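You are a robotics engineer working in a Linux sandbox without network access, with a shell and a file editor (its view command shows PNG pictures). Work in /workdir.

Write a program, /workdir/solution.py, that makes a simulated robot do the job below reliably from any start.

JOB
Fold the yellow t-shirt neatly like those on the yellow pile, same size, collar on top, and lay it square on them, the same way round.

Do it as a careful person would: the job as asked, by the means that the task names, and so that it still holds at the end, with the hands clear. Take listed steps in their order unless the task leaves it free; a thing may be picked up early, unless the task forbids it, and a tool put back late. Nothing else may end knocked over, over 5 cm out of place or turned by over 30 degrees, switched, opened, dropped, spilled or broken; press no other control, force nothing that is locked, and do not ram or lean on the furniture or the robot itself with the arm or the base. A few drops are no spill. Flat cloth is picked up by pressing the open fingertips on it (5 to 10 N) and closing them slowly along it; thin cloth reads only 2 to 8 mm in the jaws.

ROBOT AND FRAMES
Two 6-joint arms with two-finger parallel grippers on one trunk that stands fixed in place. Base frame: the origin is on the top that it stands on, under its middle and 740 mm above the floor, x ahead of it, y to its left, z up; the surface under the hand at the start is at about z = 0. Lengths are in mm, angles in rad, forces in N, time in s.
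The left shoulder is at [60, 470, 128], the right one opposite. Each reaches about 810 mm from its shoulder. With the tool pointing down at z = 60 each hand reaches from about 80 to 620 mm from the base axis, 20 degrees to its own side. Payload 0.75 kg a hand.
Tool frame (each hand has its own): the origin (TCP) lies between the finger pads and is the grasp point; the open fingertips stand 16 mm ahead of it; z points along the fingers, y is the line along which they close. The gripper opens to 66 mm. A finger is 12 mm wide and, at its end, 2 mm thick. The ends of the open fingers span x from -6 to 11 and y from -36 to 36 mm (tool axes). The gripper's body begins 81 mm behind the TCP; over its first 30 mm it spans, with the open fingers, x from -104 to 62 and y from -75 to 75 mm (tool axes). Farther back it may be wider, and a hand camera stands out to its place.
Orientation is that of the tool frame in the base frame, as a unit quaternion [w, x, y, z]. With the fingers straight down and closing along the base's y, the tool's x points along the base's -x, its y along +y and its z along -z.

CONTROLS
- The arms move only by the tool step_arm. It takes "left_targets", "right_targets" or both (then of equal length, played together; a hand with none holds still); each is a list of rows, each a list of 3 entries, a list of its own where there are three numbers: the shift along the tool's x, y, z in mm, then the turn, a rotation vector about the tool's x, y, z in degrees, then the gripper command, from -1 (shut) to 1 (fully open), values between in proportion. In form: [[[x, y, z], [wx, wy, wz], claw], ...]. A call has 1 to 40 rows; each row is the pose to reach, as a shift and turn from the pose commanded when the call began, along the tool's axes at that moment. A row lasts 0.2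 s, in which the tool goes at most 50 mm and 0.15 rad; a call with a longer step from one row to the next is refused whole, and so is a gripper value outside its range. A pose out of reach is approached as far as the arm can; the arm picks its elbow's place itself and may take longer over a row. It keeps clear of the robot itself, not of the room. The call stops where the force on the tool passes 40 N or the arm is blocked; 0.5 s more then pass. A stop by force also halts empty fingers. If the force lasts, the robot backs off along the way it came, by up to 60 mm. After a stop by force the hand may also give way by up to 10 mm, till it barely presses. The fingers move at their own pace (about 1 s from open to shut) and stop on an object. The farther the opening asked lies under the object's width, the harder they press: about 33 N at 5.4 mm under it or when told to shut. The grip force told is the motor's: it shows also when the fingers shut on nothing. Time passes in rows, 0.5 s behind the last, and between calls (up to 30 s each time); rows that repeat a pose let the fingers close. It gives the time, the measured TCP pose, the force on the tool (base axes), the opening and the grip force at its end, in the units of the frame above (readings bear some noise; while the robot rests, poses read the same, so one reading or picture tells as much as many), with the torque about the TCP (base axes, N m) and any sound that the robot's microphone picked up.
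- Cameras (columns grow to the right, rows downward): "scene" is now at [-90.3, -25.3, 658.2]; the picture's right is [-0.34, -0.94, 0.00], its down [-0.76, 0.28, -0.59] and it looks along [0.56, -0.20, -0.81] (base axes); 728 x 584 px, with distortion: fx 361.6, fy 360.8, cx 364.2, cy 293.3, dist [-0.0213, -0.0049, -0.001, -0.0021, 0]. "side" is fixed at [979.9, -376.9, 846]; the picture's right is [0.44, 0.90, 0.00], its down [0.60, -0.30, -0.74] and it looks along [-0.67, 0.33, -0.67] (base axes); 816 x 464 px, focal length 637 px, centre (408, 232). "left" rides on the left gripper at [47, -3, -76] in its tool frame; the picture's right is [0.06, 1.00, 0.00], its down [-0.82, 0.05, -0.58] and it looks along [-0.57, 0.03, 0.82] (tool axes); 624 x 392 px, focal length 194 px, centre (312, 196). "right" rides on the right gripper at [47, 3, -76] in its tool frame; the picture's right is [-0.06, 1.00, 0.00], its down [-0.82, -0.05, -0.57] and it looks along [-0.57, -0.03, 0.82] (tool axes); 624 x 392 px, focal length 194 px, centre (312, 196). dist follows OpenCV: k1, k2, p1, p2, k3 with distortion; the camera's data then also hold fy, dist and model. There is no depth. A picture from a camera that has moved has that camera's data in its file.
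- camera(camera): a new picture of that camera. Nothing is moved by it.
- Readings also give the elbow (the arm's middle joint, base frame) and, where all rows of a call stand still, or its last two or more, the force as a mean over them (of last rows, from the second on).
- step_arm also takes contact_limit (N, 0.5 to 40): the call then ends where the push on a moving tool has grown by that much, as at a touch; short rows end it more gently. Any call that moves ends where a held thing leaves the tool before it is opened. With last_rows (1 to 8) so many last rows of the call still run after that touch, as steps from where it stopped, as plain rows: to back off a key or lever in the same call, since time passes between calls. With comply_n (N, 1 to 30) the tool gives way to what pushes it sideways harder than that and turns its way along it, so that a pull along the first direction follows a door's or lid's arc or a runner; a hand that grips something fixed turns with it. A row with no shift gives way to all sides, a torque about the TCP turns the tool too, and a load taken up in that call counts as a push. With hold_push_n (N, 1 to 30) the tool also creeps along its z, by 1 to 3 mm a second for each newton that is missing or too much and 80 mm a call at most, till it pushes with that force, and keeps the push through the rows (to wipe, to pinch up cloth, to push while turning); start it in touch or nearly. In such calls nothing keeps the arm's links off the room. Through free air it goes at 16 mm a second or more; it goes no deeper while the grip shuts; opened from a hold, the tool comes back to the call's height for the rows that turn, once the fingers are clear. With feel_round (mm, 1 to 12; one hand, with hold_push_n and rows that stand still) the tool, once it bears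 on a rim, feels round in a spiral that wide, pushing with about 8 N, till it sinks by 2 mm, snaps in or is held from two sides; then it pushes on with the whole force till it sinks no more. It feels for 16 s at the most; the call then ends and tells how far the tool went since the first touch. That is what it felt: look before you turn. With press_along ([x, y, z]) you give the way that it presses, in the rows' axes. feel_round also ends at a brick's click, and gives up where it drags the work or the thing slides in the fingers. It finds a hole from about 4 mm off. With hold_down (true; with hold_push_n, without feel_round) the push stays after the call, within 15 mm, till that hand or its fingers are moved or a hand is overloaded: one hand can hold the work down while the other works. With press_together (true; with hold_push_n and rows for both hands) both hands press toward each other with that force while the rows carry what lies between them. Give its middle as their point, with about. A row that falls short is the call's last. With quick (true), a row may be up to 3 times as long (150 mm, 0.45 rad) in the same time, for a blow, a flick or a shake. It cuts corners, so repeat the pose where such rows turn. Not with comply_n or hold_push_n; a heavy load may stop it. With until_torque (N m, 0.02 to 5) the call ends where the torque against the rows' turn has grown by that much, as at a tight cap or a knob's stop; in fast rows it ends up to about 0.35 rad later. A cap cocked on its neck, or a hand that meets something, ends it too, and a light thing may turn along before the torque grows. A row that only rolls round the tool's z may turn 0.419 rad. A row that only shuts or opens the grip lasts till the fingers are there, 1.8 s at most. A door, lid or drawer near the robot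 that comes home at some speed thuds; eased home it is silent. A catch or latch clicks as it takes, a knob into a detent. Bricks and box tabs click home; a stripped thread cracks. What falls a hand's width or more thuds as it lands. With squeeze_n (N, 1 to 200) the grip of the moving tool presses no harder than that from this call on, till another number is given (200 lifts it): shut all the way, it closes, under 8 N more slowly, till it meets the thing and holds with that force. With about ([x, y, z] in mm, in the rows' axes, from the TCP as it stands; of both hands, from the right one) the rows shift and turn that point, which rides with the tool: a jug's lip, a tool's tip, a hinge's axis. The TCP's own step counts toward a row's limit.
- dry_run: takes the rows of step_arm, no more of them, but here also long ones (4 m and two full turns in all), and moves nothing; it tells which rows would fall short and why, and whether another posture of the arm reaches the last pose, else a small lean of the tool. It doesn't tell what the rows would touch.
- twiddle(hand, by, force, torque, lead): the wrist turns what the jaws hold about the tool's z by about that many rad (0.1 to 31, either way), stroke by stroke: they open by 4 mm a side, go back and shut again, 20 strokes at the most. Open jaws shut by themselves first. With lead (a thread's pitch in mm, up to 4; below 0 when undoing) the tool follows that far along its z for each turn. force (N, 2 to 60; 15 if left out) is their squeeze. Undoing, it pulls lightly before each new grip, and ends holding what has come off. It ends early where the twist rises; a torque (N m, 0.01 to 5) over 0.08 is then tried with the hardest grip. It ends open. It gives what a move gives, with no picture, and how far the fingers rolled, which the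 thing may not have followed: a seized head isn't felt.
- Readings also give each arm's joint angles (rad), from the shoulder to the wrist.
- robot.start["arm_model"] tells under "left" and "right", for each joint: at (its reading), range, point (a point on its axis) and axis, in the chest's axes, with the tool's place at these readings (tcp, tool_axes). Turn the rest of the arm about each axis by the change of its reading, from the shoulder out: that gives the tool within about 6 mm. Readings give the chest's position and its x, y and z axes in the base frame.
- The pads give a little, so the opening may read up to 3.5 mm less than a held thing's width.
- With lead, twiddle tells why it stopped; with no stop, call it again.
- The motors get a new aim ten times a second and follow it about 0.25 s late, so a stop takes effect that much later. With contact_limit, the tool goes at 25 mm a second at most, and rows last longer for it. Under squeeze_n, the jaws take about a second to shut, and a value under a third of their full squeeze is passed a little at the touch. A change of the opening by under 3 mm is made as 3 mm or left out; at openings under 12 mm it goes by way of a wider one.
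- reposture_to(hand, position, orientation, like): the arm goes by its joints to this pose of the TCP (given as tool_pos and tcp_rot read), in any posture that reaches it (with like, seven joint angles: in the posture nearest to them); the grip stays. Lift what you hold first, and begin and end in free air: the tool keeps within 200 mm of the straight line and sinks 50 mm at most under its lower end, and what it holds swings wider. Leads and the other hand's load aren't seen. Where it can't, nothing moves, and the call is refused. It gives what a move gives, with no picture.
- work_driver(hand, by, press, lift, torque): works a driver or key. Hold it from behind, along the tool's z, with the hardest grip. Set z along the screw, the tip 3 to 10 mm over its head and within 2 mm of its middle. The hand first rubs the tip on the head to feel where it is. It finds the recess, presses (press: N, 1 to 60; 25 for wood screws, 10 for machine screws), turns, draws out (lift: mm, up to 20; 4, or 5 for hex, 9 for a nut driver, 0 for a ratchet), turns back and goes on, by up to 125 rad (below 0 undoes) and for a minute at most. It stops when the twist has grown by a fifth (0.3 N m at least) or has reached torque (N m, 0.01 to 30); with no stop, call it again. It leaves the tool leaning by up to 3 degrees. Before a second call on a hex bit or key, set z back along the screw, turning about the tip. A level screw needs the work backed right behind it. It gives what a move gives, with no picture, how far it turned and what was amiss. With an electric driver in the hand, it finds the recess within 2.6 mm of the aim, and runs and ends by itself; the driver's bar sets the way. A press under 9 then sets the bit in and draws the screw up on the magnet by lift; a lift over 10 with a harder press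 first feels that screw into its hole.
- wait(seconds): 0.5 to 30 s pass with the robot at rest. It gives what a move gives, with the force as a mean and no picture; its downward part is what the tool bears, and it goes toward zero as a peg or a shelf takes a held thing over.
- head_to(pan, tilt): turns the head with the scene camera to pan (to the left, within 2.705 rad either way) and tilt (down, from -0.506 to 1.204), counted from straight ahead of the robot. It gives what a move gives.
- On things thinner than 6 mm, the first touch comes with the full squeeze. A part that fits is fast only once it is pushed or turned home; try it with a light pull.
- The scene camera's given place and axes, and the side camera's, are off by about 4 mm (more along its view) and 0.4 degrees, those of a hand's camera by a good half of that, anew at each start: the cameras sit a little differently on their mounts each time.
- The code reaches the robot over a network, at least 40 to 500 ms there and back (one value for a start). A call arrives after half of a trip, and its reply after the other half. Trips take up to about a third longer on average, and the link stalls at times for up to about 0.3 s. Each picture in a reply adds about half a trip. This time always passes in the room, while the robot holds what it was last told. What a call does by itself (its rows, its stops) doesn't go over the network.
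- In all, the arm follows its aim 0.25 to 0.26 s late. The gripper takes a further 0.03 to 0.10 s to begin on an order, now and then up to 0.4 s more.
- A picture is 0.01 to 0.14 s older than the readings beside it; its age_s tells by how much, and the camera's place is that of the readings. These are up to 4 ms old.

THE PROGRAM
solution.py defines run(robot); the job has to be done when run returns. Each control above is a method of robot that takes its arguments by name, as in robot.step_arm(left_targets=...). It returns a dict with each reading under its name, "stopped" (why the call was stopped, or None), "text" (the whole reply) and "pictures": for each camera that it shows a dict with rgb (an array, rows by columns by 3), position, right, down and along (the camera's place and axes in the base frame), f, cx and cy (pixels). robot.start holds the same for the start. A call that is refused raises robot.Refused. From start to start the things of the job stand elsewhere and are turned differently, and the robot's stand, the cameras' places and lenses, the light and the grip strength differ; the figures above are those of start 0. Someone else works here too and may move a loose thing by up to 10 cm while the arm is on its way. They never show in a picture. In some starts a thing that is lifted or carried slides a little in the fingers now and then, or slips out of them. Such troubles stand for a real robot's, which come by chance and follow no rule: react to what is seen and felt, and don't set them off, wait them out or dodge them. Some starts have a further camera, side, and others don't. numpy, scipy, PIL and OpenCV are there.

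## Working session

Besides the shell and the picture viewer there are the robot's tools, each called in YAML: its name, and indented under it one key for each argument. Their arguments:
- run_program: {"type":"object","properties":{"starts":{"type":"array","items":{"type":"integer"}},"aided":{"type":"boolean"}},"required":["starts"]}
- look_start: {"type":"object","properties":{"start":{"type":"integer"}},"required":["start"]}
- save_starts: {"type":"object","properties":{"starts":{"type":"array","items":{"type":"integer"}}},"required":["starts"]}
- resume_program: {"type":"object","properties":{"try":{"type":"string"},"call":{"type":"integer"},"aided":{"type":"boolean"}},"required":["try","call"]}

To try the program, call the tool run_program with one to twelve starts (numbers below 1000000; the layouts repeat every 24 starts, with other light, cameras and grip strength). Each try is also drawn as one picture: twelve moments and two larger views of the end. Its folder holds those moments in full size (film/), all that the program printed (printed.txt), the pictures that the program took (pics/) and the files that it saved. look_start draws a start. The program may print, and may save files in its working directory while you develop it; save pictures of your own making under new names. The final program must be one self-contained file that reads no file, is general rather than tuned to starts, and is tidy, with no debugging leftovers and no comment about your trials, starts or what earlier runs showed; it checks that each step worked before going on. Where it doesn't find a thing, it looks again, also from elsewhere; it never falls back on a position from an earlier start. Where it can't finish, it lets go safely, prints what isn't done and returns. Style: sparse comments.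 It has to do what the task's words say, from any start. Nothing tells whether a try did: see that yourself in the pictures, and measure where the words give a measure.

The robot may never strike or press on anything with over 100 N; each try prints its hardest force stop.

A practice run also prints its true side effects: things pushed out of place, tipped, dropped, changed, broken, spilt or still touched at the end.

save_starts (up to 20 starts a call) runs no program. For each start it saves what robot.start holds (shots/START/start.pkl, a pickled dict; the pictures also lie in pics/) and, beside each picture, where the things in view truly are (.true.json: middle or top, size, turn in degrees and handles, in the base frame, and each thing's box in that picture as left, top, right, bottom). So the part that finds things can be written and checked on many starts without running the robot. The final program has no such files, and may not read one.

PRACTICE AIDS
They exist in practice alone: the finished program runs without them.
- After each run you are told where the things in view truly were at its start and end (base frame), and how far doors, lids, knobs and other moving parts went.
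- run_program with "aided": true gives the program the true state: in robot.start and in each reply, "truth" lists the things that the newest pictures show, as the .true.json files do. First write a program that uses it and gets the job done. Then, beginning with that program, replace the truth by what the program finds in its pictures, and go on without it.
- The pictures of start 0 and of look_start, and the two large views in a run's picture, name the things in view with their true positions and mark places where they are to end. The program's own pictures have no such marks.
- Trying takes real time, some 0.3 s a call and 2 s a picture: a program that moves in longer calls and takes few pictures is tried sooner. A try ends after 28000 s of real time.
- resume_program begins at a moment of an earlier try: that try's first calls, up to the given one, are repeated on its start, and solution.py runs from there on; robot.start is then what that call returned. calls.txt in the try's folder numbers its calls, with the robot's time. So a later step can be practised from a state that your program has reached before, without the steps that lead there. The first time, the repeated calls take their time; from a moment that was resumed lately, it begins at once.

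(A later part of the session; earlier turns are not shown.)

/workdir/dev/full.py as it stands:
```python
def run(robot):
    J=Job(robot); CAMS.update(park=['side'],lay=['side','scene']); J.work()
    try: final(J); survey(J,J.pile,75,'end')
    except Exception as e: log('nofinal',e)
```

View /workdir/tmp/a.png

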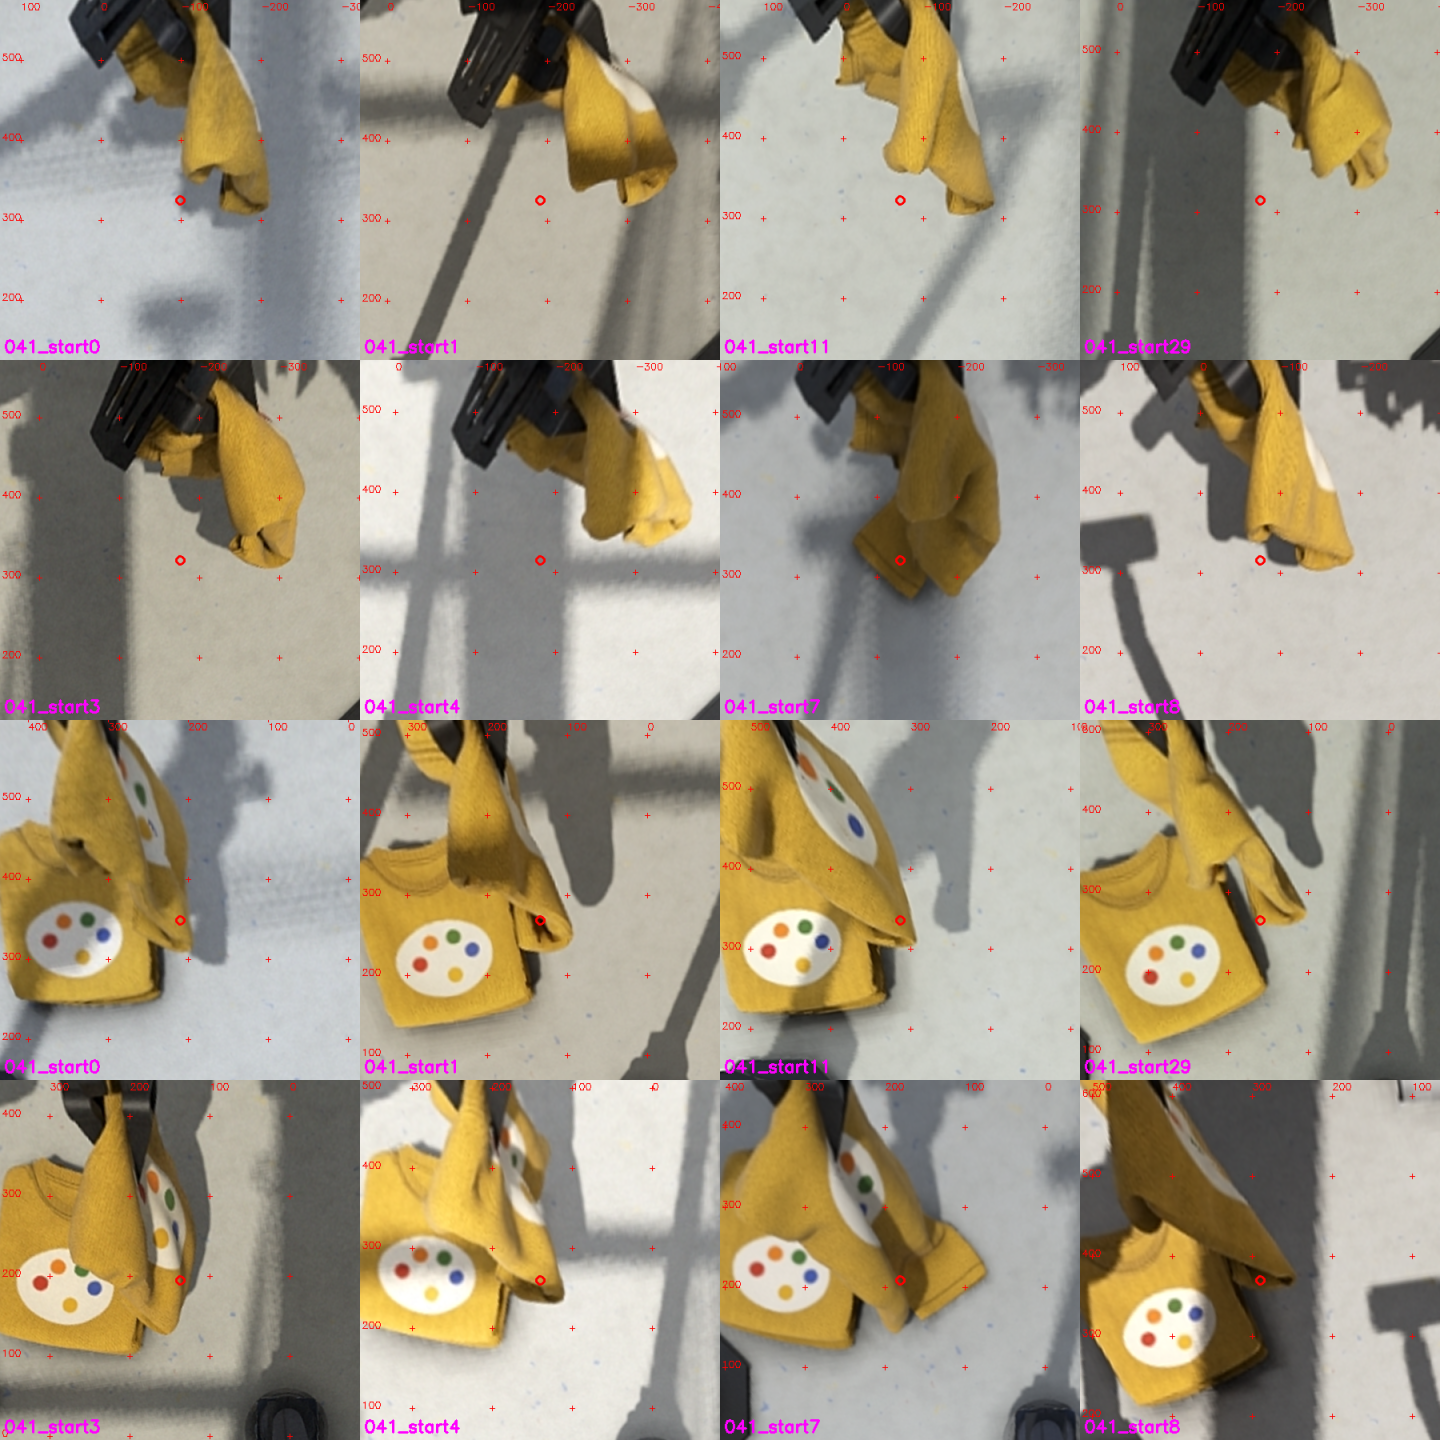

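```bash
cd /workdir/dev; wc -l m_*.py dbg.py full.py; cat m_task.py
```

```text
  195 m_motion.py
  353 m_task.py
  204 m_vision.py
   71 dbg.py
    4 full.py
  827 total


HEAD_POSES = [(0.15, 1.0), (0.5, 0.95), (-0.2, 0.95), (0.15, 0.8)]
PILE_TOP = 42.0
PILE_PRINT = 39.0
PRINT_TO_MIDDLE = 44.0
CROSS_FOLD = 210.0
WIDTH = 184.0
BENCH_YAW = 70.0
PINCH_GAP = 54.0
THICKNESS = 24.0
CLAMP_DEPTH = 76.0
HAND_CAMERA = np.array([47.0, 0.0, -92.0])

# Hand poses over the flat shirt: along, across, height, yaw, pitch, roll.
SIGHTINGS = [(210, 122, 150, -90, 10, 0), (110, 45, 120, -15, -15, -50), (170, 90, 160, 75, -20, 0)]
# Paths of a side fold: how far the fold line is taken outward, its height, and the hands' tilt.
FIRST_SIDE = [(-75, 135, 5), (-140, 168, 10), (-100, 135, 15), (-55, 100, 20), (-15, 55, 20), (35, 12, 20)]
SECOND_SIDE = [(-90, 140, 5), (-185, 164, 15), (-170, 136, 25), (-130, 100, 30), (-77, 56, 32), (-22, 18, 32)]
# The arc onto the pile: offset and height as shares of the hanging width, and the hand's tilt.
LAYING = [(-1.18, 1.4, 0), (-1.02, 0.94, -5), (-0.57, 0.61, -5), (-0.11, 0.28, 0)]
# The hand's way out from under the laid shirt: along, across, height, least skew, opening.
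SWEEP = [(0, 0, 31, 25, 44), (-62, 19, 31, 35, 44), (70, 28, 31, 30, 44), (70, 28, 16, 30, 0), (70, 48, 16, 24, 0),
         (70, 48, 31, 24, 44), (112, 120, 31, 30, 44)]
# Shift and turn against the drag of that sweep.
SWEEP_ALLOWANCE = (-13.0, -4.0, 6.0)


class Job:
    def __init__(self, robot):
        self.robot = robot
        self.arms = Arms(robot)
        self.head = self.view = self.pile = self.pile_edge = self.print_goal = None
        self.camera_shift = np.zeros(3)

    def picture(self, head=None):
        if head not in (None, self.head):
            self.robot.head_to(pan=head[0], tilt=head[1])
            self.head = head
        camera = self.robot.camera(camera='scene')['pictures']['scene']
        return {**camera, 'position': camera['position'] + self.camera_shift}

    def find_pile(self, camera):
        for patch in patches(camera, PILE_PRINT):
            if patch.motif is None or not 26000 < patch.area < 56000:
                continue
            if self.pile is None or np.linalg.norm(patch.middle - self.pile.origin) < 140:
                self.pile = fit_print(camera, PILE_PRINT, patch.motif).moved(PRINT_TO_MIDDLE)
                self.pile_edge = patch.points[:, 1].min()
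                log('pile', self.pile, patch.box(self.pile.yaw), self.pile_edge) #D
                return True
        return False

    def look(self, height, thickness):
        """Finds the pile anew and gives the shirt, whose edges lie at height and whose print at thickness."""
        for head in HEAD_POSES:
            self.view = self.picture(head)
            if not self.find_pile(self.view):
                continue
            for patch in patches(self.view, height):
                if np.linalg.norm(patch.middle - self.pile.origin) > 130 and patch.motif is not None:
                    eye = self.view['position']
                    patch.motif += (eye[:2] - patch.motif) * (thickness - height) / (eye[2] - height)
                    return patch
        raise Trouble('the shirt or the pile was not found')

    def park(self, hands=SIDE):
        ways = {}
        for hand in hands:
            tip, rest = self.arms.aim[hand][0], np.array([290, 300 * SIDE[hand], 290])
            ways[hand] = [(at(tip, max(110, tip[2])), None, None), (at((tip + rest) / 2, max(220, tip[2])), None, None),
                          (rest, facing(), 36)]
        self.arms.move(ways, 200)

    def hover(self, grips, gap, height=22):
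        """Brings the hands just over their spots and makes sure that the cloth is still there."""
        self.arms.move({hand: [(at(spot, height + 65), rot, gap), (at(spot, height), rot, gap)]
                        for hand, (spot, rot) in grips.items()}, 180)
        if cloth_moved(self.view, self.picture(), np.mean([spot for spot, _ in grips.values()], axis=0)):
            raise Trouble('the cloth was moved')

    def press(self, grips, force, level=-6.0):
        arms = self.arms
        rest = {hand: arms.push(hand) for hand in grips}
        depth = dict.fromkeys(grips, level)
        todo = list(grips)
        while todo:
            arms.move({hand: [(at(grips[hand][0], depth[hand]), None, None)] for hand in todo}, 50)
            lack = {hand: force + rest[hand] - arms.push(hand) for hand in grips}
            todo = [hand for hand in grips if lack[hand] > 2 and depth[hand] > level - 16]
            for hand in todo:
                depth[hand] -= float(np.clip(1.3 * lack[hand], 3, 10))

    def pinch(self, grips, force, thickness):
        arms = self.arms
        self.hover(grips, PINCH_GAP)
        self.press(grips, force)
        arms.move({hand: [(None, None, 0)] for hand in grips}, rows=2)
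        arms.move({hand: [(at(spot, 40), None, 0)] for hand, (spot, _) in grips.items()}, 120)
        if min(map(arms.opening, grips)) < thickness:
            arms.move({hand: [(at(spot, -4), None, 0), (None, None, PINCH_GAP + 8)]
                       for hand, (spot, _) in grips.items()}, rows=6)
            raise Trouble('the fingers missed some of the cloth')

    def carry(self, grips, stations, speed=120.0, gap=0):
        """Takes the hands through (frame, height, tilt) stations; grips places them in each."""
        ways = {}
        for frame, height, tilt in stations:
            for hand, (spot, rot) in grips(frame, tilt).items():
                ways.setdefault(hand, []).append((at(spot, height), rot, gap))
        self.arms.move(ways, speed)
        if min(map(self.arms.opening, ways)) < 1:
            raise Trouble('the cloth slipped from the fingers')

    def flat_shirt(self):
        patch = self.look(3, 3)
        shirt, match = fit_shirt(patch)
        log('shirt', shirt, match) #D
        if match < 0.6:
            raise Trouble('the shirt does not lie spread out')
        return shirt, patch

    def calibrate(self):
        """Looks at the flat shirt with both hands, to make the arms and the scene camera agree."""
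        shirt, patch = self.flat_shirt()
        distance = edge_distance(patch.cells & yellow_map(self.view, 3))
        sightings = []
        for along, across, height, yaw, pitch, roll in SIGHTINGS:
            self.arms.move({hand: [(at(shirt(along, across * side), height),
                                    facing(shirt.yaw + yaw * side, pitch, roll * side), PINCH_GAP)]
                            for hand, side in SIDE.items()})
            for hand in SIDE:
                seen = locate_hand(self.arms.picture(hand), *self.arms.pose(hand), distance)
                if seen:
                    sightings.append((hand, self.arms.reading(hand), seen))
        self.park()
        if cloth_moved(self.view, self.picture(), patch.middle):
            raise Trouble('the shirt was moved')
        offsets, scene_error = fit_offsets(sightings)
        log('seen', len(sightings), offsets, scene_error) #D
        self.camera_shift -= scene_error
        for hand in SIDE:
            self.arms.correct(hand, offsets[hand])

    def fold_hem(self):
        """Lifts the shirt by its cross fold, turns it and lays it down with the hem half underneath."""
        def grips(frame, tilt=0.0):
            swing = turn(at(frame.axes[1], 0), -tilt)
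            return {hand: (frame(0, 122 * side), swing @ facing(frame.yaw - 90 * side, 10))
                    for hand, side in SIDE.items()}

        line = self.flat_shirt()[0].moved(CROSS_FOLD)
        bench = Frame((295, np.clip(self.pile_edge - 285, -200, -70)), BENCH_YAW)
        top = bench.moved(245)
        self.pinch(grips(line), 11, 1.2)
        self.carry(grips, [(Frame((line.origin + top.origin) / 2, line.yaw), 235, 10)])
        self.carry(grips, [(line.toward(top, 0.7), 240, 15), (top, 225, 20)], 150)
        self.carry(grips, [(bench.moved(215), 180, 20), (bench.moved(160), 150, 20), (bench.moved(90), 85, 20)])
        self.carry(grips, [(bench.moved(25), 12, 20)])
        self.carry(grips, [(bench.moved(25), 12, 20)], gap=30)
        self.carry(grips, [(bench, 32, 20), (bench.moved(15), 80, 10)], gap=30)
        self.park()
        _, low, high = self.measure(0)
        if high[0] - low[0] > 265:
            raise Trouble('the hem did not go under')

    def measure(self, sides_folded):
        """The frame at the middle of the cross fold, and the cloth's extent in it."""
        patch = self.look(10, 10 + 9 * sides_folded)
        fold = fit_folded(patch, BENCH_YAW)
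        log('fold', fold, fold.local(patch.motif), prof(fold, patch, (15, 80, 170))) #D
        return fold, *np.percentile(fold.local(patch.points), [0.5, 99.5], axis=0)

    def fold_side(self, side, points):
        """Lifts one side by its fold line and lays it down with the flap and sleeve underneath."""
        def grips(frame, tilt=0.0):
            return {'left': (frame(164), facing(frame.yaw, -18, -side * tilt)),
                    'right': (frame(28), facing(frame.yaw, 22, -side * tilt))}

        def path(*points):
            return [(line.moved(0, side * out), height, tilt) for out, height, tilt in points]

        fold, _, high = self.measure(side < 0)
        line = fold.moved(0, WIDTH / 2 - 1 if side > 0 else np.clip(high[1] - WIDTH - 6, -98, -92))
        self.pinch(grips(line), 13, 4.0)
        self.carry(grips, path(*points[:2]))
        for point in points[2:]:
            self.carry(grips, path(point), 100)
        end, low, tilt = points[-1]
        self.carry(grips, path((end, low + 2, tilt)), gap=28)
        self.carry(grips, path((end + 30, low + 22, 20), (end + 30, 80, 10)), gap=28)
        self.park()
        _, low, high = self.measure(1 + (side < 0))
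        if max(side * low[1], side * high[1]) > WIDTH / 2 + 28:
            raise Trouble('a side did not go under')

    def bundle(self):
        patch = self.look(14, THICKNESS)
        box, size = patch.box(fit_print(self.view, THICKNESS, patch.motif).yaw)
        log('bundle', box, size, box.local(patch.motif), prof(box, patch, (-90, 0, 80))) #D
        return box, size, patch.motif

    def slide(self):
        """Slides and turns the folded shirt to where the left hand has room at its left edge."""
        for _ in range(4):
            bundle = self.bundle()[0]
            goal = Frame((315, np.clip(self.pile_edge - 270, -190, -20)), 15)
            if np.linalg.norm(bundle.origin - goal.origin) < 30 and abs(bundle.yaw - goal.yaw) < 10:
                return
            grips = {'right': (bundle.origin, facing(bundle.yaw))}
            self.hover(grips, 62, 35)
            self.press(grips, 9, -1.0)
            level = self.arms.aim['right'][0][2]
            self.arms.move({'right': [(at(goal.origin, level), facing(goal.yaw), None)]}, rows=14)
            self.park(['right'])
        raise Trouble('the shirt did not slide along')

    def scoop(self, way, far_edge):
        """Slips one finger under the shirt and shuts; way stands at the clamp and heads out through the edge."""
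        def lower_finger(out, height):
            return at(way(out), height) + 34 * up, rot, 66

        def glide(out, height):
            arms.move({'left': [lower_finger(out, height)]}, 35)
            return (arms.tip('left') - 34 * up)[2]

        arms = self.arms
        rot = facing(way.yaw - 90, 0, -60)
        up = rot[:, 1] * np.sign(rot[2, 1])
        hold = {'right': (far_edge(0, 30), facing(far_edge.yaw + 90, 25))}
        arms.move({'left': [lower_finger(CLAMP_DEPTH + 25, 110), lower_finger(CLAMP_DEPTH + 22, 14)]}, 180)
        self.hover(hold, 62, 35)
        self.press(hold, 4, 2.0)
        rest = arms.push('left')
        for level in range(-3, -24, -4):
            table = glide(CLAMP_DEPTH + 22, level)
            if table > level + 7 or arms.push('left') > rest + 9:
                break
        log('table', table) #D

        # The fingertip has to stay on the table until it is under the edge, but jams if it bears hard.
        level = table - 4
        for out in range(14, -20, -8):
            try:
                lift = glide(CLAMP_DEPTH + out, level) - table
                level += 2 if arms.force('left') > 24 else -np.clip(lift - 0.3, 0, 3)
            except Trouble:
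                level += 3
        glide(-4, level + 2)
        arms.move({'left': [(at(way.origin, table + 13), rot, 0)]}, 50, rows=6)
        self.park(['right'])
        if arms.opening('left') < 4.5:
            arms.move({'left': [lower_finger(0, table - 2), lower_finger(CLAMP_DEPTH + 25, table - 2)]}, 60, rows=6)
            raise Trouble('the fingers missed the folded shirt')
        return table

    def stack(self):
        below = self.print_from_above(PILE_PRINT)
        self.park(['left'])
        bundle, size, motif = self.bundle()
        self.print_goal = below.moved(PRINT_TO_MIDDLE).moved(*bundle.local(motif))
        skew = np.clip(self.pile.yaw + 5, 25, 36)
        inward = CLAMP_DEPTH * unit(skew)
        table = self.scoop(bundle.moved(13 - inward[1] / 2, size[1] / 2 - inward[0], 90 - skew),
                           bundle.moved(0, -size[1] / 2))
        top = PILE_TOP + np.clip(table, -3, 15)
        self.smooth(self.lay(bundle, size[1], skew, top), top)

    def lay(self, bundle, width, skew, top):
        """Hangs the shirt from its left side and lays it across the pile, right edge first."""
        def grips(frame, tilt):
            return {'left': (frame.origin, facing(frame.yaw, -skew, -tilt))}

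        start = Frame(self.arms.tip('left')[:2], bundle.yaw)
        clamp = bundle.local(start.origin)
        log('clamp', clamp) #D
        drop = clamp[1] + width / 2
        self.carry(grips, [(start.moved(0, -30), 55, 40), (start.moved(0, -75), top + 1.4 * drop, 5)], 100)
        self.find_pile(self.picture())
        end = self.pile.moved(*SWEEP_ALLOWANCE).moved(*clamp)
        arc = [(end.moved(0, across * drop), top + height * drop, tilt) for across, height, tilt in LAYING]
        self.carry(grips, arc[:1], 130)
        self.carry(grips, arc[1:] + [(end, top + 16, 65)], 100)
        return end

    def smooth(self, clamp, top):
        """Pushes out the left corners, which land curled under, draws the far one taut and leaves past it."""
        for along, across, height, skew, gap in SWEEP:
            spot = clamp(along, across)
            base = shoulder('left')[:2] - spot
            past_base = (heading(base) - np.degrees(np.arcsin(min(1, 185 / np.linalg.norm(base)))) + 90) % 360 - 90
            rot = facing(clamp.yaw, -max(skew, clamp.yaw + 90 - past_base), -63)
            with contextlib.suppress(Trouble):
                self.arms.move({'left': [(at(spot, top + height), rot, gap)]}, 70, rows=4)
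        self.arms.move({'left': [(at(clamp(100, 110), 170), facing(clamp.yaw, -15, -35), None)]})

    def inspect(self):
        seen = self.print_from_above(PILE_PRINT + 24)
        self.park(['left'])
        shift, spin = self.print_goal.local(seen.origin), seen.yaw - self.print_goal.yaw
        log('RESULT', shift, spin) #D
        if np.abs(shift).max() + 100 * abs(np.radians(spin)) > 25:
            raise Trouble(f'it lies {np.linalg.norm(shift):.0f} mm and {abs(spin):.0f} degrees off')

    def print_from_above(self, height):
        """The topmost print in the pile's frame, seen by the hand camera, where thickness does not shift it."""
        rot = facing(self.pile.yaw, -14)
        tip = at(self.pile(-30), 360) - rot @ HAND_CAMERA
        self.arms.move({'left': [(tip + [20, 20, 40], rot, 66), (tip, rot, 66)]})
        camera = self.arms.picture('left')
        for patch in patches(camera, height):
            if patch.motif is not None and np.linalg.norm(patch.motif - self.pile.origin) < 130:
                seen = fit_print(camera, height, patch.motif)
                log('above', self.pile.local(seen.origin), seen.yaw - self.pile.yaw) #D
                return Frame(self.pile.local(seen.origin), seen.yaw - self.pile.yaw)
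        raise Trouble('no print shows on the pile')

    def let_go(self):
        arms = self.arms
        held = [hand for hand in SIDE if arms.aim[hand][2] == 0 and arms.opening(hand) > 1]
        if held:
            arms.move({hand: [(at(arms.aim[hand][0], min(arms.aim[hand][0][2], PILE_TOP + 25)), None, 0), (None, None, 50)]
                       for hand in held}, 80, rows=6)
        self.park()

    def attempt(self, step, *details):
        for last in (False, False, True):
            try:
                return step(*details)
            except Trouble:
                self.let_go()
                if last:
                    raise

    def work(self):
        self.park()
        for name, step, details in (('finding the shirt', self.calibrate, ()),
                                    ('folding the hem under', self.fold_hem, ()),
                                    ('folding the left side', self.fold_side, (1, FIRST_SIDE)),
                                    ('folding the right side', self.fold_side, (-1, SECOND_SIDE)),
                                    ('making room beside the shirt', self.slide, ()),
                                    ('laying the shirt on the pile', self.stack, ()),
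                                    ('squaring the shirt with the pile', self.inspect, ())):
            try:
                self.attempt(step, *details)
            except Trouble as trouble:
                print(f'Not done: {name}, and what follows it; {trouble}.')
                return
        print('The shirt lies folded on the pile.')


def run(robot):
    Job(robot).work()
```

```bash
cd /workdir/dev; cat m_motion.py
```

```text
import contextlib
import re

import cv2
import numpy as np
from scipy import ndimage, optimize
from scipy.spatial.transform import Rotation

SIDE = {'left': 1, 'right': -1}
DOWN = np.diag([-1.0, 1.0, -1.0])
TIP = 16.0
UPPER_ARM, FOREARM, HAND = 305.94, 300.0, 216.0
REACH, WRIST_BEND = 570.0, 119.0


class Trouble(Exception):
    """A step did not work."""


def unit(degrees):
    return np.array([np.cos(np.radians(degrees)), np.sin(np.radians(degrees))])


def heading(vector):
    return float(np.degrees(np.arctan2(vector[1], vector[0])))


def at(xy, z):
    return np.array([xy[0], xy[1], z], float)


def turn(axis, degrees):
    return Rotation.from_rotvec(np.asarray(axis) / np.linalg.norm(axis) * degrees, degrees=True).as_matrix()


def facing(yaw=0.0, pitch=0.0, roll=0.0):
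    """Fingers down, then tips swung ahead by pitch and left by roll, all turned by yaw."""
    return Rotation.from_euler('ZXY', [yaw, roll, -pitch], degrees=True).as_matrix() @ DOWN


def shoulder(hand):
    return np.array([60.0, 470.0 * SIDE[hand], 128.0])


def wrist(hand, tip, rot):
    return tip - HAND * rot[:, 2] - shoulder(hand)


def arm_angles(arm):
    """Waist, shoulder and elbow angles for a wrist at this offset from the shoulder."""
    elbow = np.arccos(np.clip((arm @ arm - UPPER_ARM ** 2 - FOREARM ** 2) / (2 * UPPER_ARM * FOREARM), -1, 1))
    inner = np.arctan2(FOREARM * np.sin(elbow), UPPER_ARM + FOREARM * np.cos(elbow))
    return np.array([np.arctan2(arm[1], arm[0]), np.arctan2(np.hypot(*arm[:2]), arm[2]) - inner, elbow])


def forearm(angles):
    upper = Rotation.from_euler('ZY', angles[:2]).as_matrix()
    lower = Rotation.from_euler('ZY', [angles[0], angles[1] + angles[2]]).as_matrix()
    return UPPER_ARM * upper[:, 2] + FOREARM * lower[:, 2], lower


def bent(hand, tip, rot, degrees):
    """The pose after the six joints have turned further by so much."""
    angles = arm_angles(wrist(hand, tip, rot))
    angles = np.r_[angles, Rotation.from_matrix(forearm(angles)[1].T @ rot).as_euler('ZYZ')] + np.radians(degrees)
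    arm, lower = forearm(angles[:3])
    rot = lower @ Rotation.from_euler('ZYZ', angles[3:]).as_matrix()
    return shoulder(hand) + arm + HAND * rot[:, 2], rot


def leaned(hand, tip, rot):
    """The orientation nearest to rot in which arm and wrist reach tip."""
    for _ in range(60):
        arm = wrist(hand, tip, rot)
        along = forearm(arm_angles(arm))[1][:, 2]
        over = np.linalg.norm(arm) - REACH
        if over > 0:
            rot = turn(np.cross(rot[:, 2], arm), min(1.2, 0.3 * over + 0.03)) @ rot
        elif along @ rot[:, 2] < np.cos(np.radians(WRIST_BEND)):
            rot = turn(np.cross(rot[:, 2], along), 0.5) @ rot
        else:
            break
    return rot


class Arms:
    """Moves the fingertips through base-frame waypoints (tip, orientation, opening)."""

    def __init__(self, robot):
        self.robot = robot
        self.reply = robot.start
        self.aim, self.sent, self.sense = {}, {}, {}
        self.offsets = {hand: np.zeros(6) for hand in SIDE}
        for hand in SIDE:
            self.adopt(hand, self.opening(hand))

    def adopt(self, hand, opening):
        self.sent[hand] = self.reading(hand)
        self.aim[hand] = (*self.pose(hand), opening)
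        self.sense[hand] = np.zeros(3)

    def correct(self, hand, offsets):
        self.aim[hand] = (*bent(hand, *self.aim[hand][:2], offsets - self.offsets[hand]), self.aim[hand][2])
        self.offsets[hand] = offsets

    def reading(self, hand):
        rot = Rotation.from_quat(np.roll(self.reply[hand + '_tcp_rot'], -1)).as_matrix()
        return np.array(self.reply[hand + '_tool_pos']) + TIP * rot[:, 2], rot

    def pose(self, hand):
        return bent(hand, *self.reading(hand), self.offsets[hand])

    def tip(self, hand):
        return self.pose(hand)[0]

    def push(self, hand):
        return self.reply[hand + '_contact_force'][2]

    def force(self, hand):
        return np.linalg.norm(self.reply[hand + '_contact_force'])

    def opening(self, hand):
        return self.reply[hand + '_opening']

    def picture(self, hand):
        camera = self.robot.camera(camera=hand)['pictures'][hand]
        (read_tip, read_rot), (tip, rot) = self.reading(hand), self.pose(hand)
        change = rot @ read_rot.T
        return {**camera, 'position': tip + change @ (camera['position'] - read_tip),
                **{axis: change @ camera[axis] for axis in ('right', 'down', 'along')}}

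    def lead(self, hand, tip, rot):
        """The pose to command so that the soft joints, which trail their motion, come to this one."""
        arm = wrist(hand, tip, rot)
        angles = arm_angles(arm)
        change = angles - arm_angles(wrist(hand, *self.aim[hand][:2]))
        sense = self.sense[hand] = np.clip(self.sense[hand] + np.clip(change / 0.012, -1, 1), -1, 1)
        load = (np.hypot(*arm[:2]) / 550) ** 2
        ahead = sense * [0.2, 0.45 + 0.7 * load, 0.45] - [0, 0.15 + 0.7 * load, 0]
        return bent(hand, tip, rot, np.r_[ahead, 0, 0, 0] - self.offsets[hand])

    def sample(self, ways, speed, rows):
        path, legs = {hand: [] for hand in ways}, []
        here = {hand: self.aim[hand] for hand in ways}
        for leg, points in enumerate(zip(*ways.values())):
            there = {hand: [old if new is None else new for old, new in zip(here[hand], point)]
                     for hand, point in zip(ways, points)}
            spin = {hand: Rotation.from_matrix(here[hand][1].T @ there[hand][1]).as_rotvec() for hand in ways}
            count = max(rows, *(int(np.ceil(max(np.linalg.norm(there[hand][0] - here[hand][0]) / (0.2 * speed),
                                                np.linalg.norm(spin[hand]) / 0.125))) for hand in ways))
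            for hand in ways:
                (tip0, rot0, gap0), (tip1, _, gap1) = here[hand], there[hand]
                for part in np.arange(1, count + 1) / count:
                    tip = tip0 + part * (tip1 - tip0)
                    rot = rot0 @ Rotation.from_rotvec(part * spin[hand]).as_matrix()
                    path[hand].append((tip, leaned(hand, tip, rot), gap0 + part * (gap1 - gap0)))
            here = there
            legs += [leg] * count
        return path, legs

    def move(self, ways, speed=150.0, rows=1, resume=True):
        """None in a waypoint keeps that entry; each leg takes at least so many rows."""
        path, legs = self.sample(ways, speed, rows)
        for first in range(0, len(legs), 40):
            why = self.play({hand: [self.row(hand, aim, start) for aim in path[hand][first:first + 40]]
                             for hand, start in list(self.sent.items()) if hand in ways})
            if not why:
                continue
            for hand in SIDE if self.reply['stopped'] else ways:
                self.adopt(hand, self.aim[hand][2])
            # Joint friction reads as force, so a stop in free air gets one slower try.
            row = re.search(r'row (\d+).*force', why)
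            if not (resume and row and all(self.tip(hand)[2] > 45 for hand in ways)):
                raise Trouble(f'a move ended early ({why})')
            leg = legs[min(first + int(row[1]), len(legs)) - 1]
            return self.move({hand: way[leg:] for hand, way in ways.items()}, speed / 3, rows, False)

    def row(self, hand, aim, start):
        tip0, rot0 = start
        tip, rot = self.sent[hand] = self.lead(hand, *aim[:2])
        self.aim[hand] = aim
        return [(rot0.T @ (tip - tip0 - TIP * (rot - rot0)[:, 2])).tolist(),
                Rotation.from_matrix(rot0.T @ rot).as_rotvec(degrees=True).tolist(),
                float(np.clip(aim[2] / 33 - 1, -1, 1))]

    def play(self, targets):
        """Runs the rows and tells why they ended early, if they did."""
        steps = np.concatenate([np.diff([[[0] * 3] * 2] + [row[:2] for row in rows], axis=0)
                                for rows in targets.values()])
        options = {'quick': True} if (np.linalg.norm(steps, axis=2) > [49.5, 8.5]).any() else {}
        try:
            self.reply = self.robot.step_arm(**{hand + '_targets': rows for hand, rows in targets.items()}, **options)
        except self.robot.Refused as refusal:
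            return str(refusal)
        return self.reply['stopped'] or next((key for key in self.reply if 'out of reach' in key), None)
```

```bash
cd /workdir/dev; cat m_vision.py; cat dbg.py full.py mk.sh
```

```text
CELL = 2.0
DOTS_SLANT = 2.3
LOOSEST = np.array([30.0, 30.0, 25.0, 12.0, 12.0, 12.0])
GRID = np.stack(np.meshgrid(np.arange(-40, 760, CELL), np.arange(-900, 900, CELL), indexing='ij'), -1)

# Half the outline of a flat t-shirt: distance from the hem, distance from the middle line.
HALF_OUTLINE = np.array([[0, 0], [0, 165], [264, 166], [252, 204], [342, 257], [391, 171], [424, 95], [434, 68],
                         [447, 55], [435, 30], [432, 0]], float)


class Frame:
    """A place and a heading on the table."""

    def __init__(self, origin, yaw):
        self.origin, self.yaw = np.array(origin, float), float(yaw)
        self.axes = np.array([unit(yaw), unit(yaw + 90)])

    def __call__(self, along, across=0.0):
        return self.origin + np.array([along, across]) @ self.axes

    def local(self, points):
        return (points - self.origin) @ self.axes.T

    def moved(self, along, across=0.0, spin=0.0):
        return Frame(self(along, across), self.yaw + spin)

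    def toward(self, other, part):
        return Frame(self.origin + part * (other.origin - self.origin), self.yaw + part * (other.yaw - self.yaw))


def project(camera, points):
    rays = points - np.asarray(camera['position'])
    depth = np.maximum(rays @ np.asarray(camera['along']), 1.0)
    x, y = rays @ np.asarray(camera['right']) / depth, rays @ np.asarray(camera['down']) / depth
    k1, k2, p1, p2, k3 = camera.get('dist', np.zeros(5))
    r = np.minimum(x * x + y * y, 3.0)
    gain = 1 + k1 * r + k2 * r ** 2 + k3 * r ** 3
    x, y = x * gain + 2 * p1 * x * y + p2 * (r + 2 * x * x), y * gain + p1 * (r + 2 * y * y) + 2 * p2 * x * y
    return np.stack([camera['cx'] + camera['f'] * x, camera['cy'] + camera.get('fy', camera['f']) * y], -1) - 0.5


def top_view(camera, height):
    """Red, green and blue of the grid's cells, laid at this height."""
    pixels = project(camera, np.dstack([GRID, np.full(GRID.shape[:2], height)])).astype(np.float32)
    smooth = cv2.GaussianBlur(np.asarray(camera['rgb'], np.float32), (0, 0), 0.6)
    return cv2.split(cv2.remap(smooth, pixels, None, cv2.INTER_LINEAR))


def is_yellow(red, green, blue):
    return ndimage.binary_opening(np.minimum(red, green) - blue > 0.32 * (red + 8))


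def yellow_map(camera, height):
    return is_yellow(*top_view(camera, height))


def edge_distance(cells):
    """A function that tells how far points lie outside these cells."""
    outside = ndimage.distance_transform_edt(~cells) - ndimage.distance_transform_edt(cells) + cells - 0.5
    return lambda points: CELL * ndimage.map_coordinates(outside, ((points - GRID[0, 0]) / CELL).T, order=1,
                                                         mode='nearest')


class Patch:
    """One piece of yellow cloth as seen from above."""

    def __init__(self, cells):
        self.cells = ndimage.binary_fill_holes(cells)
        self.points = GRID[self.cells]
        self.area = len(self.points) * CELL ** 2
        self.middle = self.points.mean(0)
        self.edge = GRID[self.cells & ~ndimage.binary_erosion(self.cells)]
        holes, count = ndimage.label(ndimage.binary_fill_holes(self.cells & ~cells))
        motif = max((GRID[holes == k + 1] for k in range(count)), key=len, default=[])
        self.motif = motif.mean(0) if len(motif) * CELL ** 2 > 3000 else None

    def box(self, yaw, spread=25):
        """The tightest rectangle turned about like yaw: its centred frame and its length and width."""
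        best = None
        for angle in yaw + np.arange(-spread, spread + 0.1, 0.5):
            frame = Frame(self.middle, angle)
            low, high = np.percentile(frame.local(self.points[::3]), [2, 98], axis=0)
            if best is None or np.prod(high - low) < best[0]:
                best = np.prod(high - low), Frame(frame(*(low + high) / 2), angle), (high - low) / 0.96
        return best[1:]


def patches(camera, height):
    """The yellow pieces in view, largest first; pieces that touch are parted at their neck."""
    cells = yellow_map(camera, height)
    parts, count = ndimage.label(ndimage.binary_fill_holes(cells))
    found = []
    for k in np.flatnonzero(np.bincount(parts.ravel())[1:] * CELL ** 2 > 15000) + 1:
        depth = ndimage.distance_transform_edt(parts == k) * CELL
        cores, count = ndimage.label(depth > 65)
        if count > 1:
            owner = cores[tuple(ndimage.distance_transform_edt(cores == 0, return_indices=True)[1])]
            found += [Patch(cells & (parts == k) & (owner == j + 1)) for j in range(count)]
        else:
            found.append(Patch(cells & (parts == k)))
    return sorted(found, key=lambda patch: -patch.area)


def outline_points():
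    half = np.concatenate([np.linspace(a, b, int(np.linalg.norm(b - a) / 8) + 1, endpoint=False)
                           for a, b in zip(HALF_OUTLINE, HALF_OUTLINE[1:])])
    return np.vstack([half, half * [1, -1]])


def fit_shirt(patch):
    """The frame at the middle of the hem, and the share of the outline that matches a flat shirt."""
    def misfit(pose):
        return distance(pose[:2] + model @ Frame(pose[:2], pose[2]).axes)

    model, distance = outline_points(), edge_distance(patch.cells)
    guesses = [Frame(patch.middle, yaw).moved(-230) for yaw in (-30, 0, 30)]
    fits = [optimize.least_squares(misfit, [*guess.origin, guess.yaw], loss='soft_l1', f_scale=3.0,
                                   x_scale=[4, 4, 1], max_nfev=40) for guess in guesses]
    best = min(fits, key=lambda fit: fit.cost)
    return Frame(best.x[:2], (best.x[2] + 180) % 360 - 180), float(np.mean(np.abs(best.fun) < 10))


def fit_folded(patch, yaw):
    """The frame at the middle of the cross fold, from that fold's edge and the print on the chest."""
    box, _ = patch.box(yaw)
    frame = Frame(patch.motif, box.yaw if abs(box.yaw - yaw) < 15 else yaw)
    for _ in range(2):
        edge = frame.local(patch.edge)
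        edge = edge[(edge[:, 0] < -40) & (edge[:, 1] > max(-140, edge[:, 1].min() + 35))
                    & (edge[:, 1] < min(140, edge[:, 1].max() - 35))]
        if len(edge) < 30:
            raise Trouble('the cross fold does not show')
        slope, offset = np.polyfit(edge[:, 1], edge[:, 0], 1)
        frame = frame.moved(0, 0, -np.degrees(np.arctan(slope)))
    return frame.moved(offset)


def fit_print(camera, height, middle):
    """The frame of the print on the chest; its red and blue dots lie across the shirt."""
    near = np.linalg.norm(GRID - middle, axis=2) < 46
    red, green, blue = (channel[near] + 8 for channel in top_view(camera, height))
    dots = []
    for score in (red + 0.5 * blue - 1.5 * green) / red, (blue - np.maximum(red, green)) / blue:
        close = np.linalg.norm(GRID[near] - GRID[near][score.argmax()], axis=1) < 14
        dots.append(np.average(GRID[near][close], 0, np.maximum(score[close] - 0.5 * score.max(), 1e-9)))
    return Frame(middle, heading((dots[0] - dots[1]) @ [[0, -1], [1, 0]]) - DOTS_SLANT)


def edge_rays(camera):
    """Lines of sight from a hand camera to the cloth's edges, but for those against fingers and arms."""
    red, green, blue = cv2.split(cv2.GaussianBlur(np.asarray(camera['rgb'], np.float32), (0, 0), 0.8))
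    cloth = is_yellow(red, green, blue)
    bright = ndimage.minimum_filter(red, 7) > 0.55 * ndimage.maximum_filter(red, 7)
    rows, columns = np.nonzero(cloth & ~ndimage.binary_erosion(cloth, border_value=1) & bright)
    x, y = (columns + 0.5 - camera['cx']) / camera['f'], (rows + 0.5 - camera['cy']) / camera['f']
    rays = np.outer(x, camera['right']) + np.outer(y, camera['down']) + camera['along']
    rays /= np.linalg.norm(rays, axis=1, keepdims=True)
    return rays[((np.abs(x) < 0.24 + 0.3 * y) | (y < 0.15 * np.abs(x) - 0.3)) & (rays[:, 2] < -0.4)]


def locate_hand(camera, tip, rot, distance):
    """The pose in which the hand's camera sees the flat shirt's edges where the scene camera does."""
    def misfit(error):
        change = Rotation.from_rotvec(error[3:], degrees=True)
        eye, lines = tip + error[:3] + change.apply(camera['position'] - tip), change.apply(rays)
        spots = eye[:2] + lines[:, :2] * (3 - eye[2]) / np.minimum(lines[:, 2:], -0.05)
        return (distance(spots) - 0.5) * -rays[:, 2]

    rays, error = edge_rays(camera), np.zeros(6)
    if len(rays) < 250:
        return None
    rays = rays[np.abs(misfit(error)) < 45]
    for scale in (12, 4, 1.5):
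        error = optimize.least_squares(lambda guess: np.r_[misfit(guess), 0.3 * guess], error, loss='cauchy',
                                       f_scale=scale, bounds=(-LOOSEST, LOOSEST), max_nfev=30).x
    if np.sum(np.abs(misfit(error)) < 2.5) < max(250, 0.7 * len(rays)):
        return None
    return tip + error[:3], Rotation.from_rotvec(error[3:], degrees=True).as_matrix() @ rot


def fit_offsets(sightings):
    """Joint offsets and the scene camera's error that turn each (hand, read pose) into its seen pose."""
    def split(values):
        return dict(zip(SIDE, values[2:].reshape(2, 9) * ([1.5] * 3 + [3.0] * 6))), at(6 * values[:2], 0)

    def misfit(values):
        arms, scene = split(values)
        errors = [values]
        for hand, read, (seen_tip, seen_rot) in sightings:
            tip, rot = bent(hand, *read, arms[hand][:6])
            errors += [(tip + rot @ arms[hand][6:] + scene - seen_tip) / 2, (tip - read[0]) / 12,
                       Rotation.from_matrix(rot.T @ seen_rot).as_rotvec(degrees=True) / 0.5]
        return np.concatenate(errors)

    arms, scene = split(optimize.least_squares(misfit, np.zeros(20), loss='soft_l1', f_scale=1.5).x)
    return {hand: values[:6] for hand, values in arms.items()}, scene


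def cloth_moved(before, now, near):
    """Whether yellow shows round this place where there was none; arms can only hide it."""
    fresh = yellow_map(now, 10) & ~ndimage.binary_dilation(ndimage.binary_fill_holes(yellow_map(before, 10)), iterations=3)
    return np.sum(np.linalg.norm(GRID[fresh] - near, axis=1) < 330) * CELL ** 2 > 700


import time, json, sys
T0=time.time(); LOG=open('log.txt','w'); HOV=open('hover.txt','w'); CAMS={}
np.set_printoptions(precision=1,suppress=True)
def log(*a): print(*a,file=LOG,flush=True)
Frame.__repr__=lambda s:f'<{s.origin} {s.yaw:.1f}>'
_play=Arms.play
def play(s,hands):
    f=sys._getframe(2)
    while f.f_code.co_name in ('carry','move'): f=f.f_back
    tag=f.f_code.co_name
    try: why=_play(s,hands)
    finally:
        r=s.reply
        log(f"{tag} t{r['t']:.1f} w{time.time()-T0:.0f}",*[f"| {h[0]} {s.aim[h][0].round().astype(int)} e{(s.tip(h)-s.aim[h][0]).round().astype(int)} F{np.round(r[h+'_contact_force']).astype(int)} op {r[h+'_opening']} {r[h+'_gripper_force']:.0f}" for h in hands],r['stopped'] or '')
        extra=[l for l in r['text'].split('\n') if not l.startswith(('t:','left_','right_','chest','head','truth')) and 'allow a turn' not in l]
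        if extra: log('   ',extra)
        for t in r.get('truth',[]):
            if t['name']=='yellow t-shirt':
                q=np.array(t['own_corners']+[t['neck'],[*t['centre'][:2],t['top_z']]]).astype(int)
                if np.abs(q-getattr(s,'lastq',0)).max()>2: log('      T',q.tolist(),t['centre'][2]); s.lastq=q
    for c in CAMS.get(tag,()):
        try: s.robot.camera(camera=c)
        except s.robot.Refused: pass
    if why: log('WHY',why)
    return why
Arms.play=play
_picture=Job.picture
def picture(s,*a,**k):
    c=_picture(s,*a,**k); s.n=getattr(s,'n',0)+1
    import pickle; pickle.dump((sys._getframe(1).f_code.co_name,c,{h:s.arms.pose(h)+(s.arms.opening(h),) for h in SIDE}),open(f'view{s.n:02d}.pkl','wb'))
    return c
Job.picture=picture
def resumed(robot,cal=None):
    if 'left_tool_pos' not in robot.start: robot.start=robot.wait(seconds=0.5)
    J=Job(robot); A=J.arms
    if cal: J.camera_shift[:2]=-np.array(cal[2]); A.correct('left',np.array(cal[0])); A.correct('right',np.array(cal[1]))
    for h,k in SIDE.items():
        p=np.array([290,300.*k,290])
        if np.linalg.norm(A.tip(h)-p)<25:
            A.aim[h]=(p,facing(),A.aim[h][2]); A.sense[h]=np.array([0,0,-1.]); A.sent[h]=A.lead(h,p,facing())
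    return J
_ti=Trouble.__init__
def ti(s,*a): log('TROUBLE',*a); _ti(s,*a)
Trouble.__init__=ti
def prof(s,p,us):
    L=s.local(p.points); return [(u,int(L[abs(L[:,0]-u)<8,1].min(initial=0)),int(L[abs(L[:,0]-u)<8,1].max(initial=0))) for u in us],'u',[(v,int(L[abs(L[:,1]-v)<8,0].min(initial=999)),int(L[abs(L[:,1]-v)<8,0].max(initial=0))) for v in (-70,0,70)]
def side(robot):
    try: robot.camera(camera='side')
    except robot.Refused: pass
def final(J):
    c=J.picture(); side(J.robot); p=min(patches(c,PILE_TOP+18),key=lambda p:np.linalg.norm(p.middle-J.pile.origin)); b,sz=p.box(J.pile.yaw)
    log('FINAL',J.pile.local(b.origin),b.yaw-J.pile.yaw,sz,None if p.motif is None else J.pile.local(p.motif),prof(J.pile,p,(-90,0,80)))
def survey(J,F,z,name,low=True):
    import pickle
    A=J.arms; V=[]
    for du,dv in ((0,0),(-10,-45),(40,0),(-10,45)):
        rot=facing(F.yaw,-25); tip=at(F(du-15,dv),z+200)-rot@HAND_CAMERA
        A.move({'left':([(tip+[0,0,50],rot,66)] if not V else [])+[(tip,rot,66)]}); V.append(A.picture('left'))
    pickle.dump((F.origin,F.yaw,z,V),open(f'sv_{name}.pkl','wb'))

def assume(J,hand,prev,last):
    A=J.arms; A.aim[hand]=prev
    for aim in A.sample({hand:[last]},100,1)[0][hand]: A.row(hand,aim,A.sent[hand])

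def peek(J):
    c=J.picture(); side(J.robot)
    for p in patches(c,63):
        if p.motif is not None and np.linalg.norm(p.motif-J.pile.origin)<130:
            f=fit_print(c,63,p.motif); log('peek',J.pile.local(f.origin),round(f.yaw-J.pile.yaw,1))
def run(robot):
    J=Job(robot); CAMS.update(park=['side'],lay=['side','scene']); J.work()
    try: final(J); survey(J,J.pile,75,'end')
    except Exception as e: log('nofinal',e)
cd /workdir; cat dev/m_motion.py dev/m_vision.py dev/m_task.py dev/dbg.py dev/$1.py > solution.py; python3 -m py_compile solution.py
```

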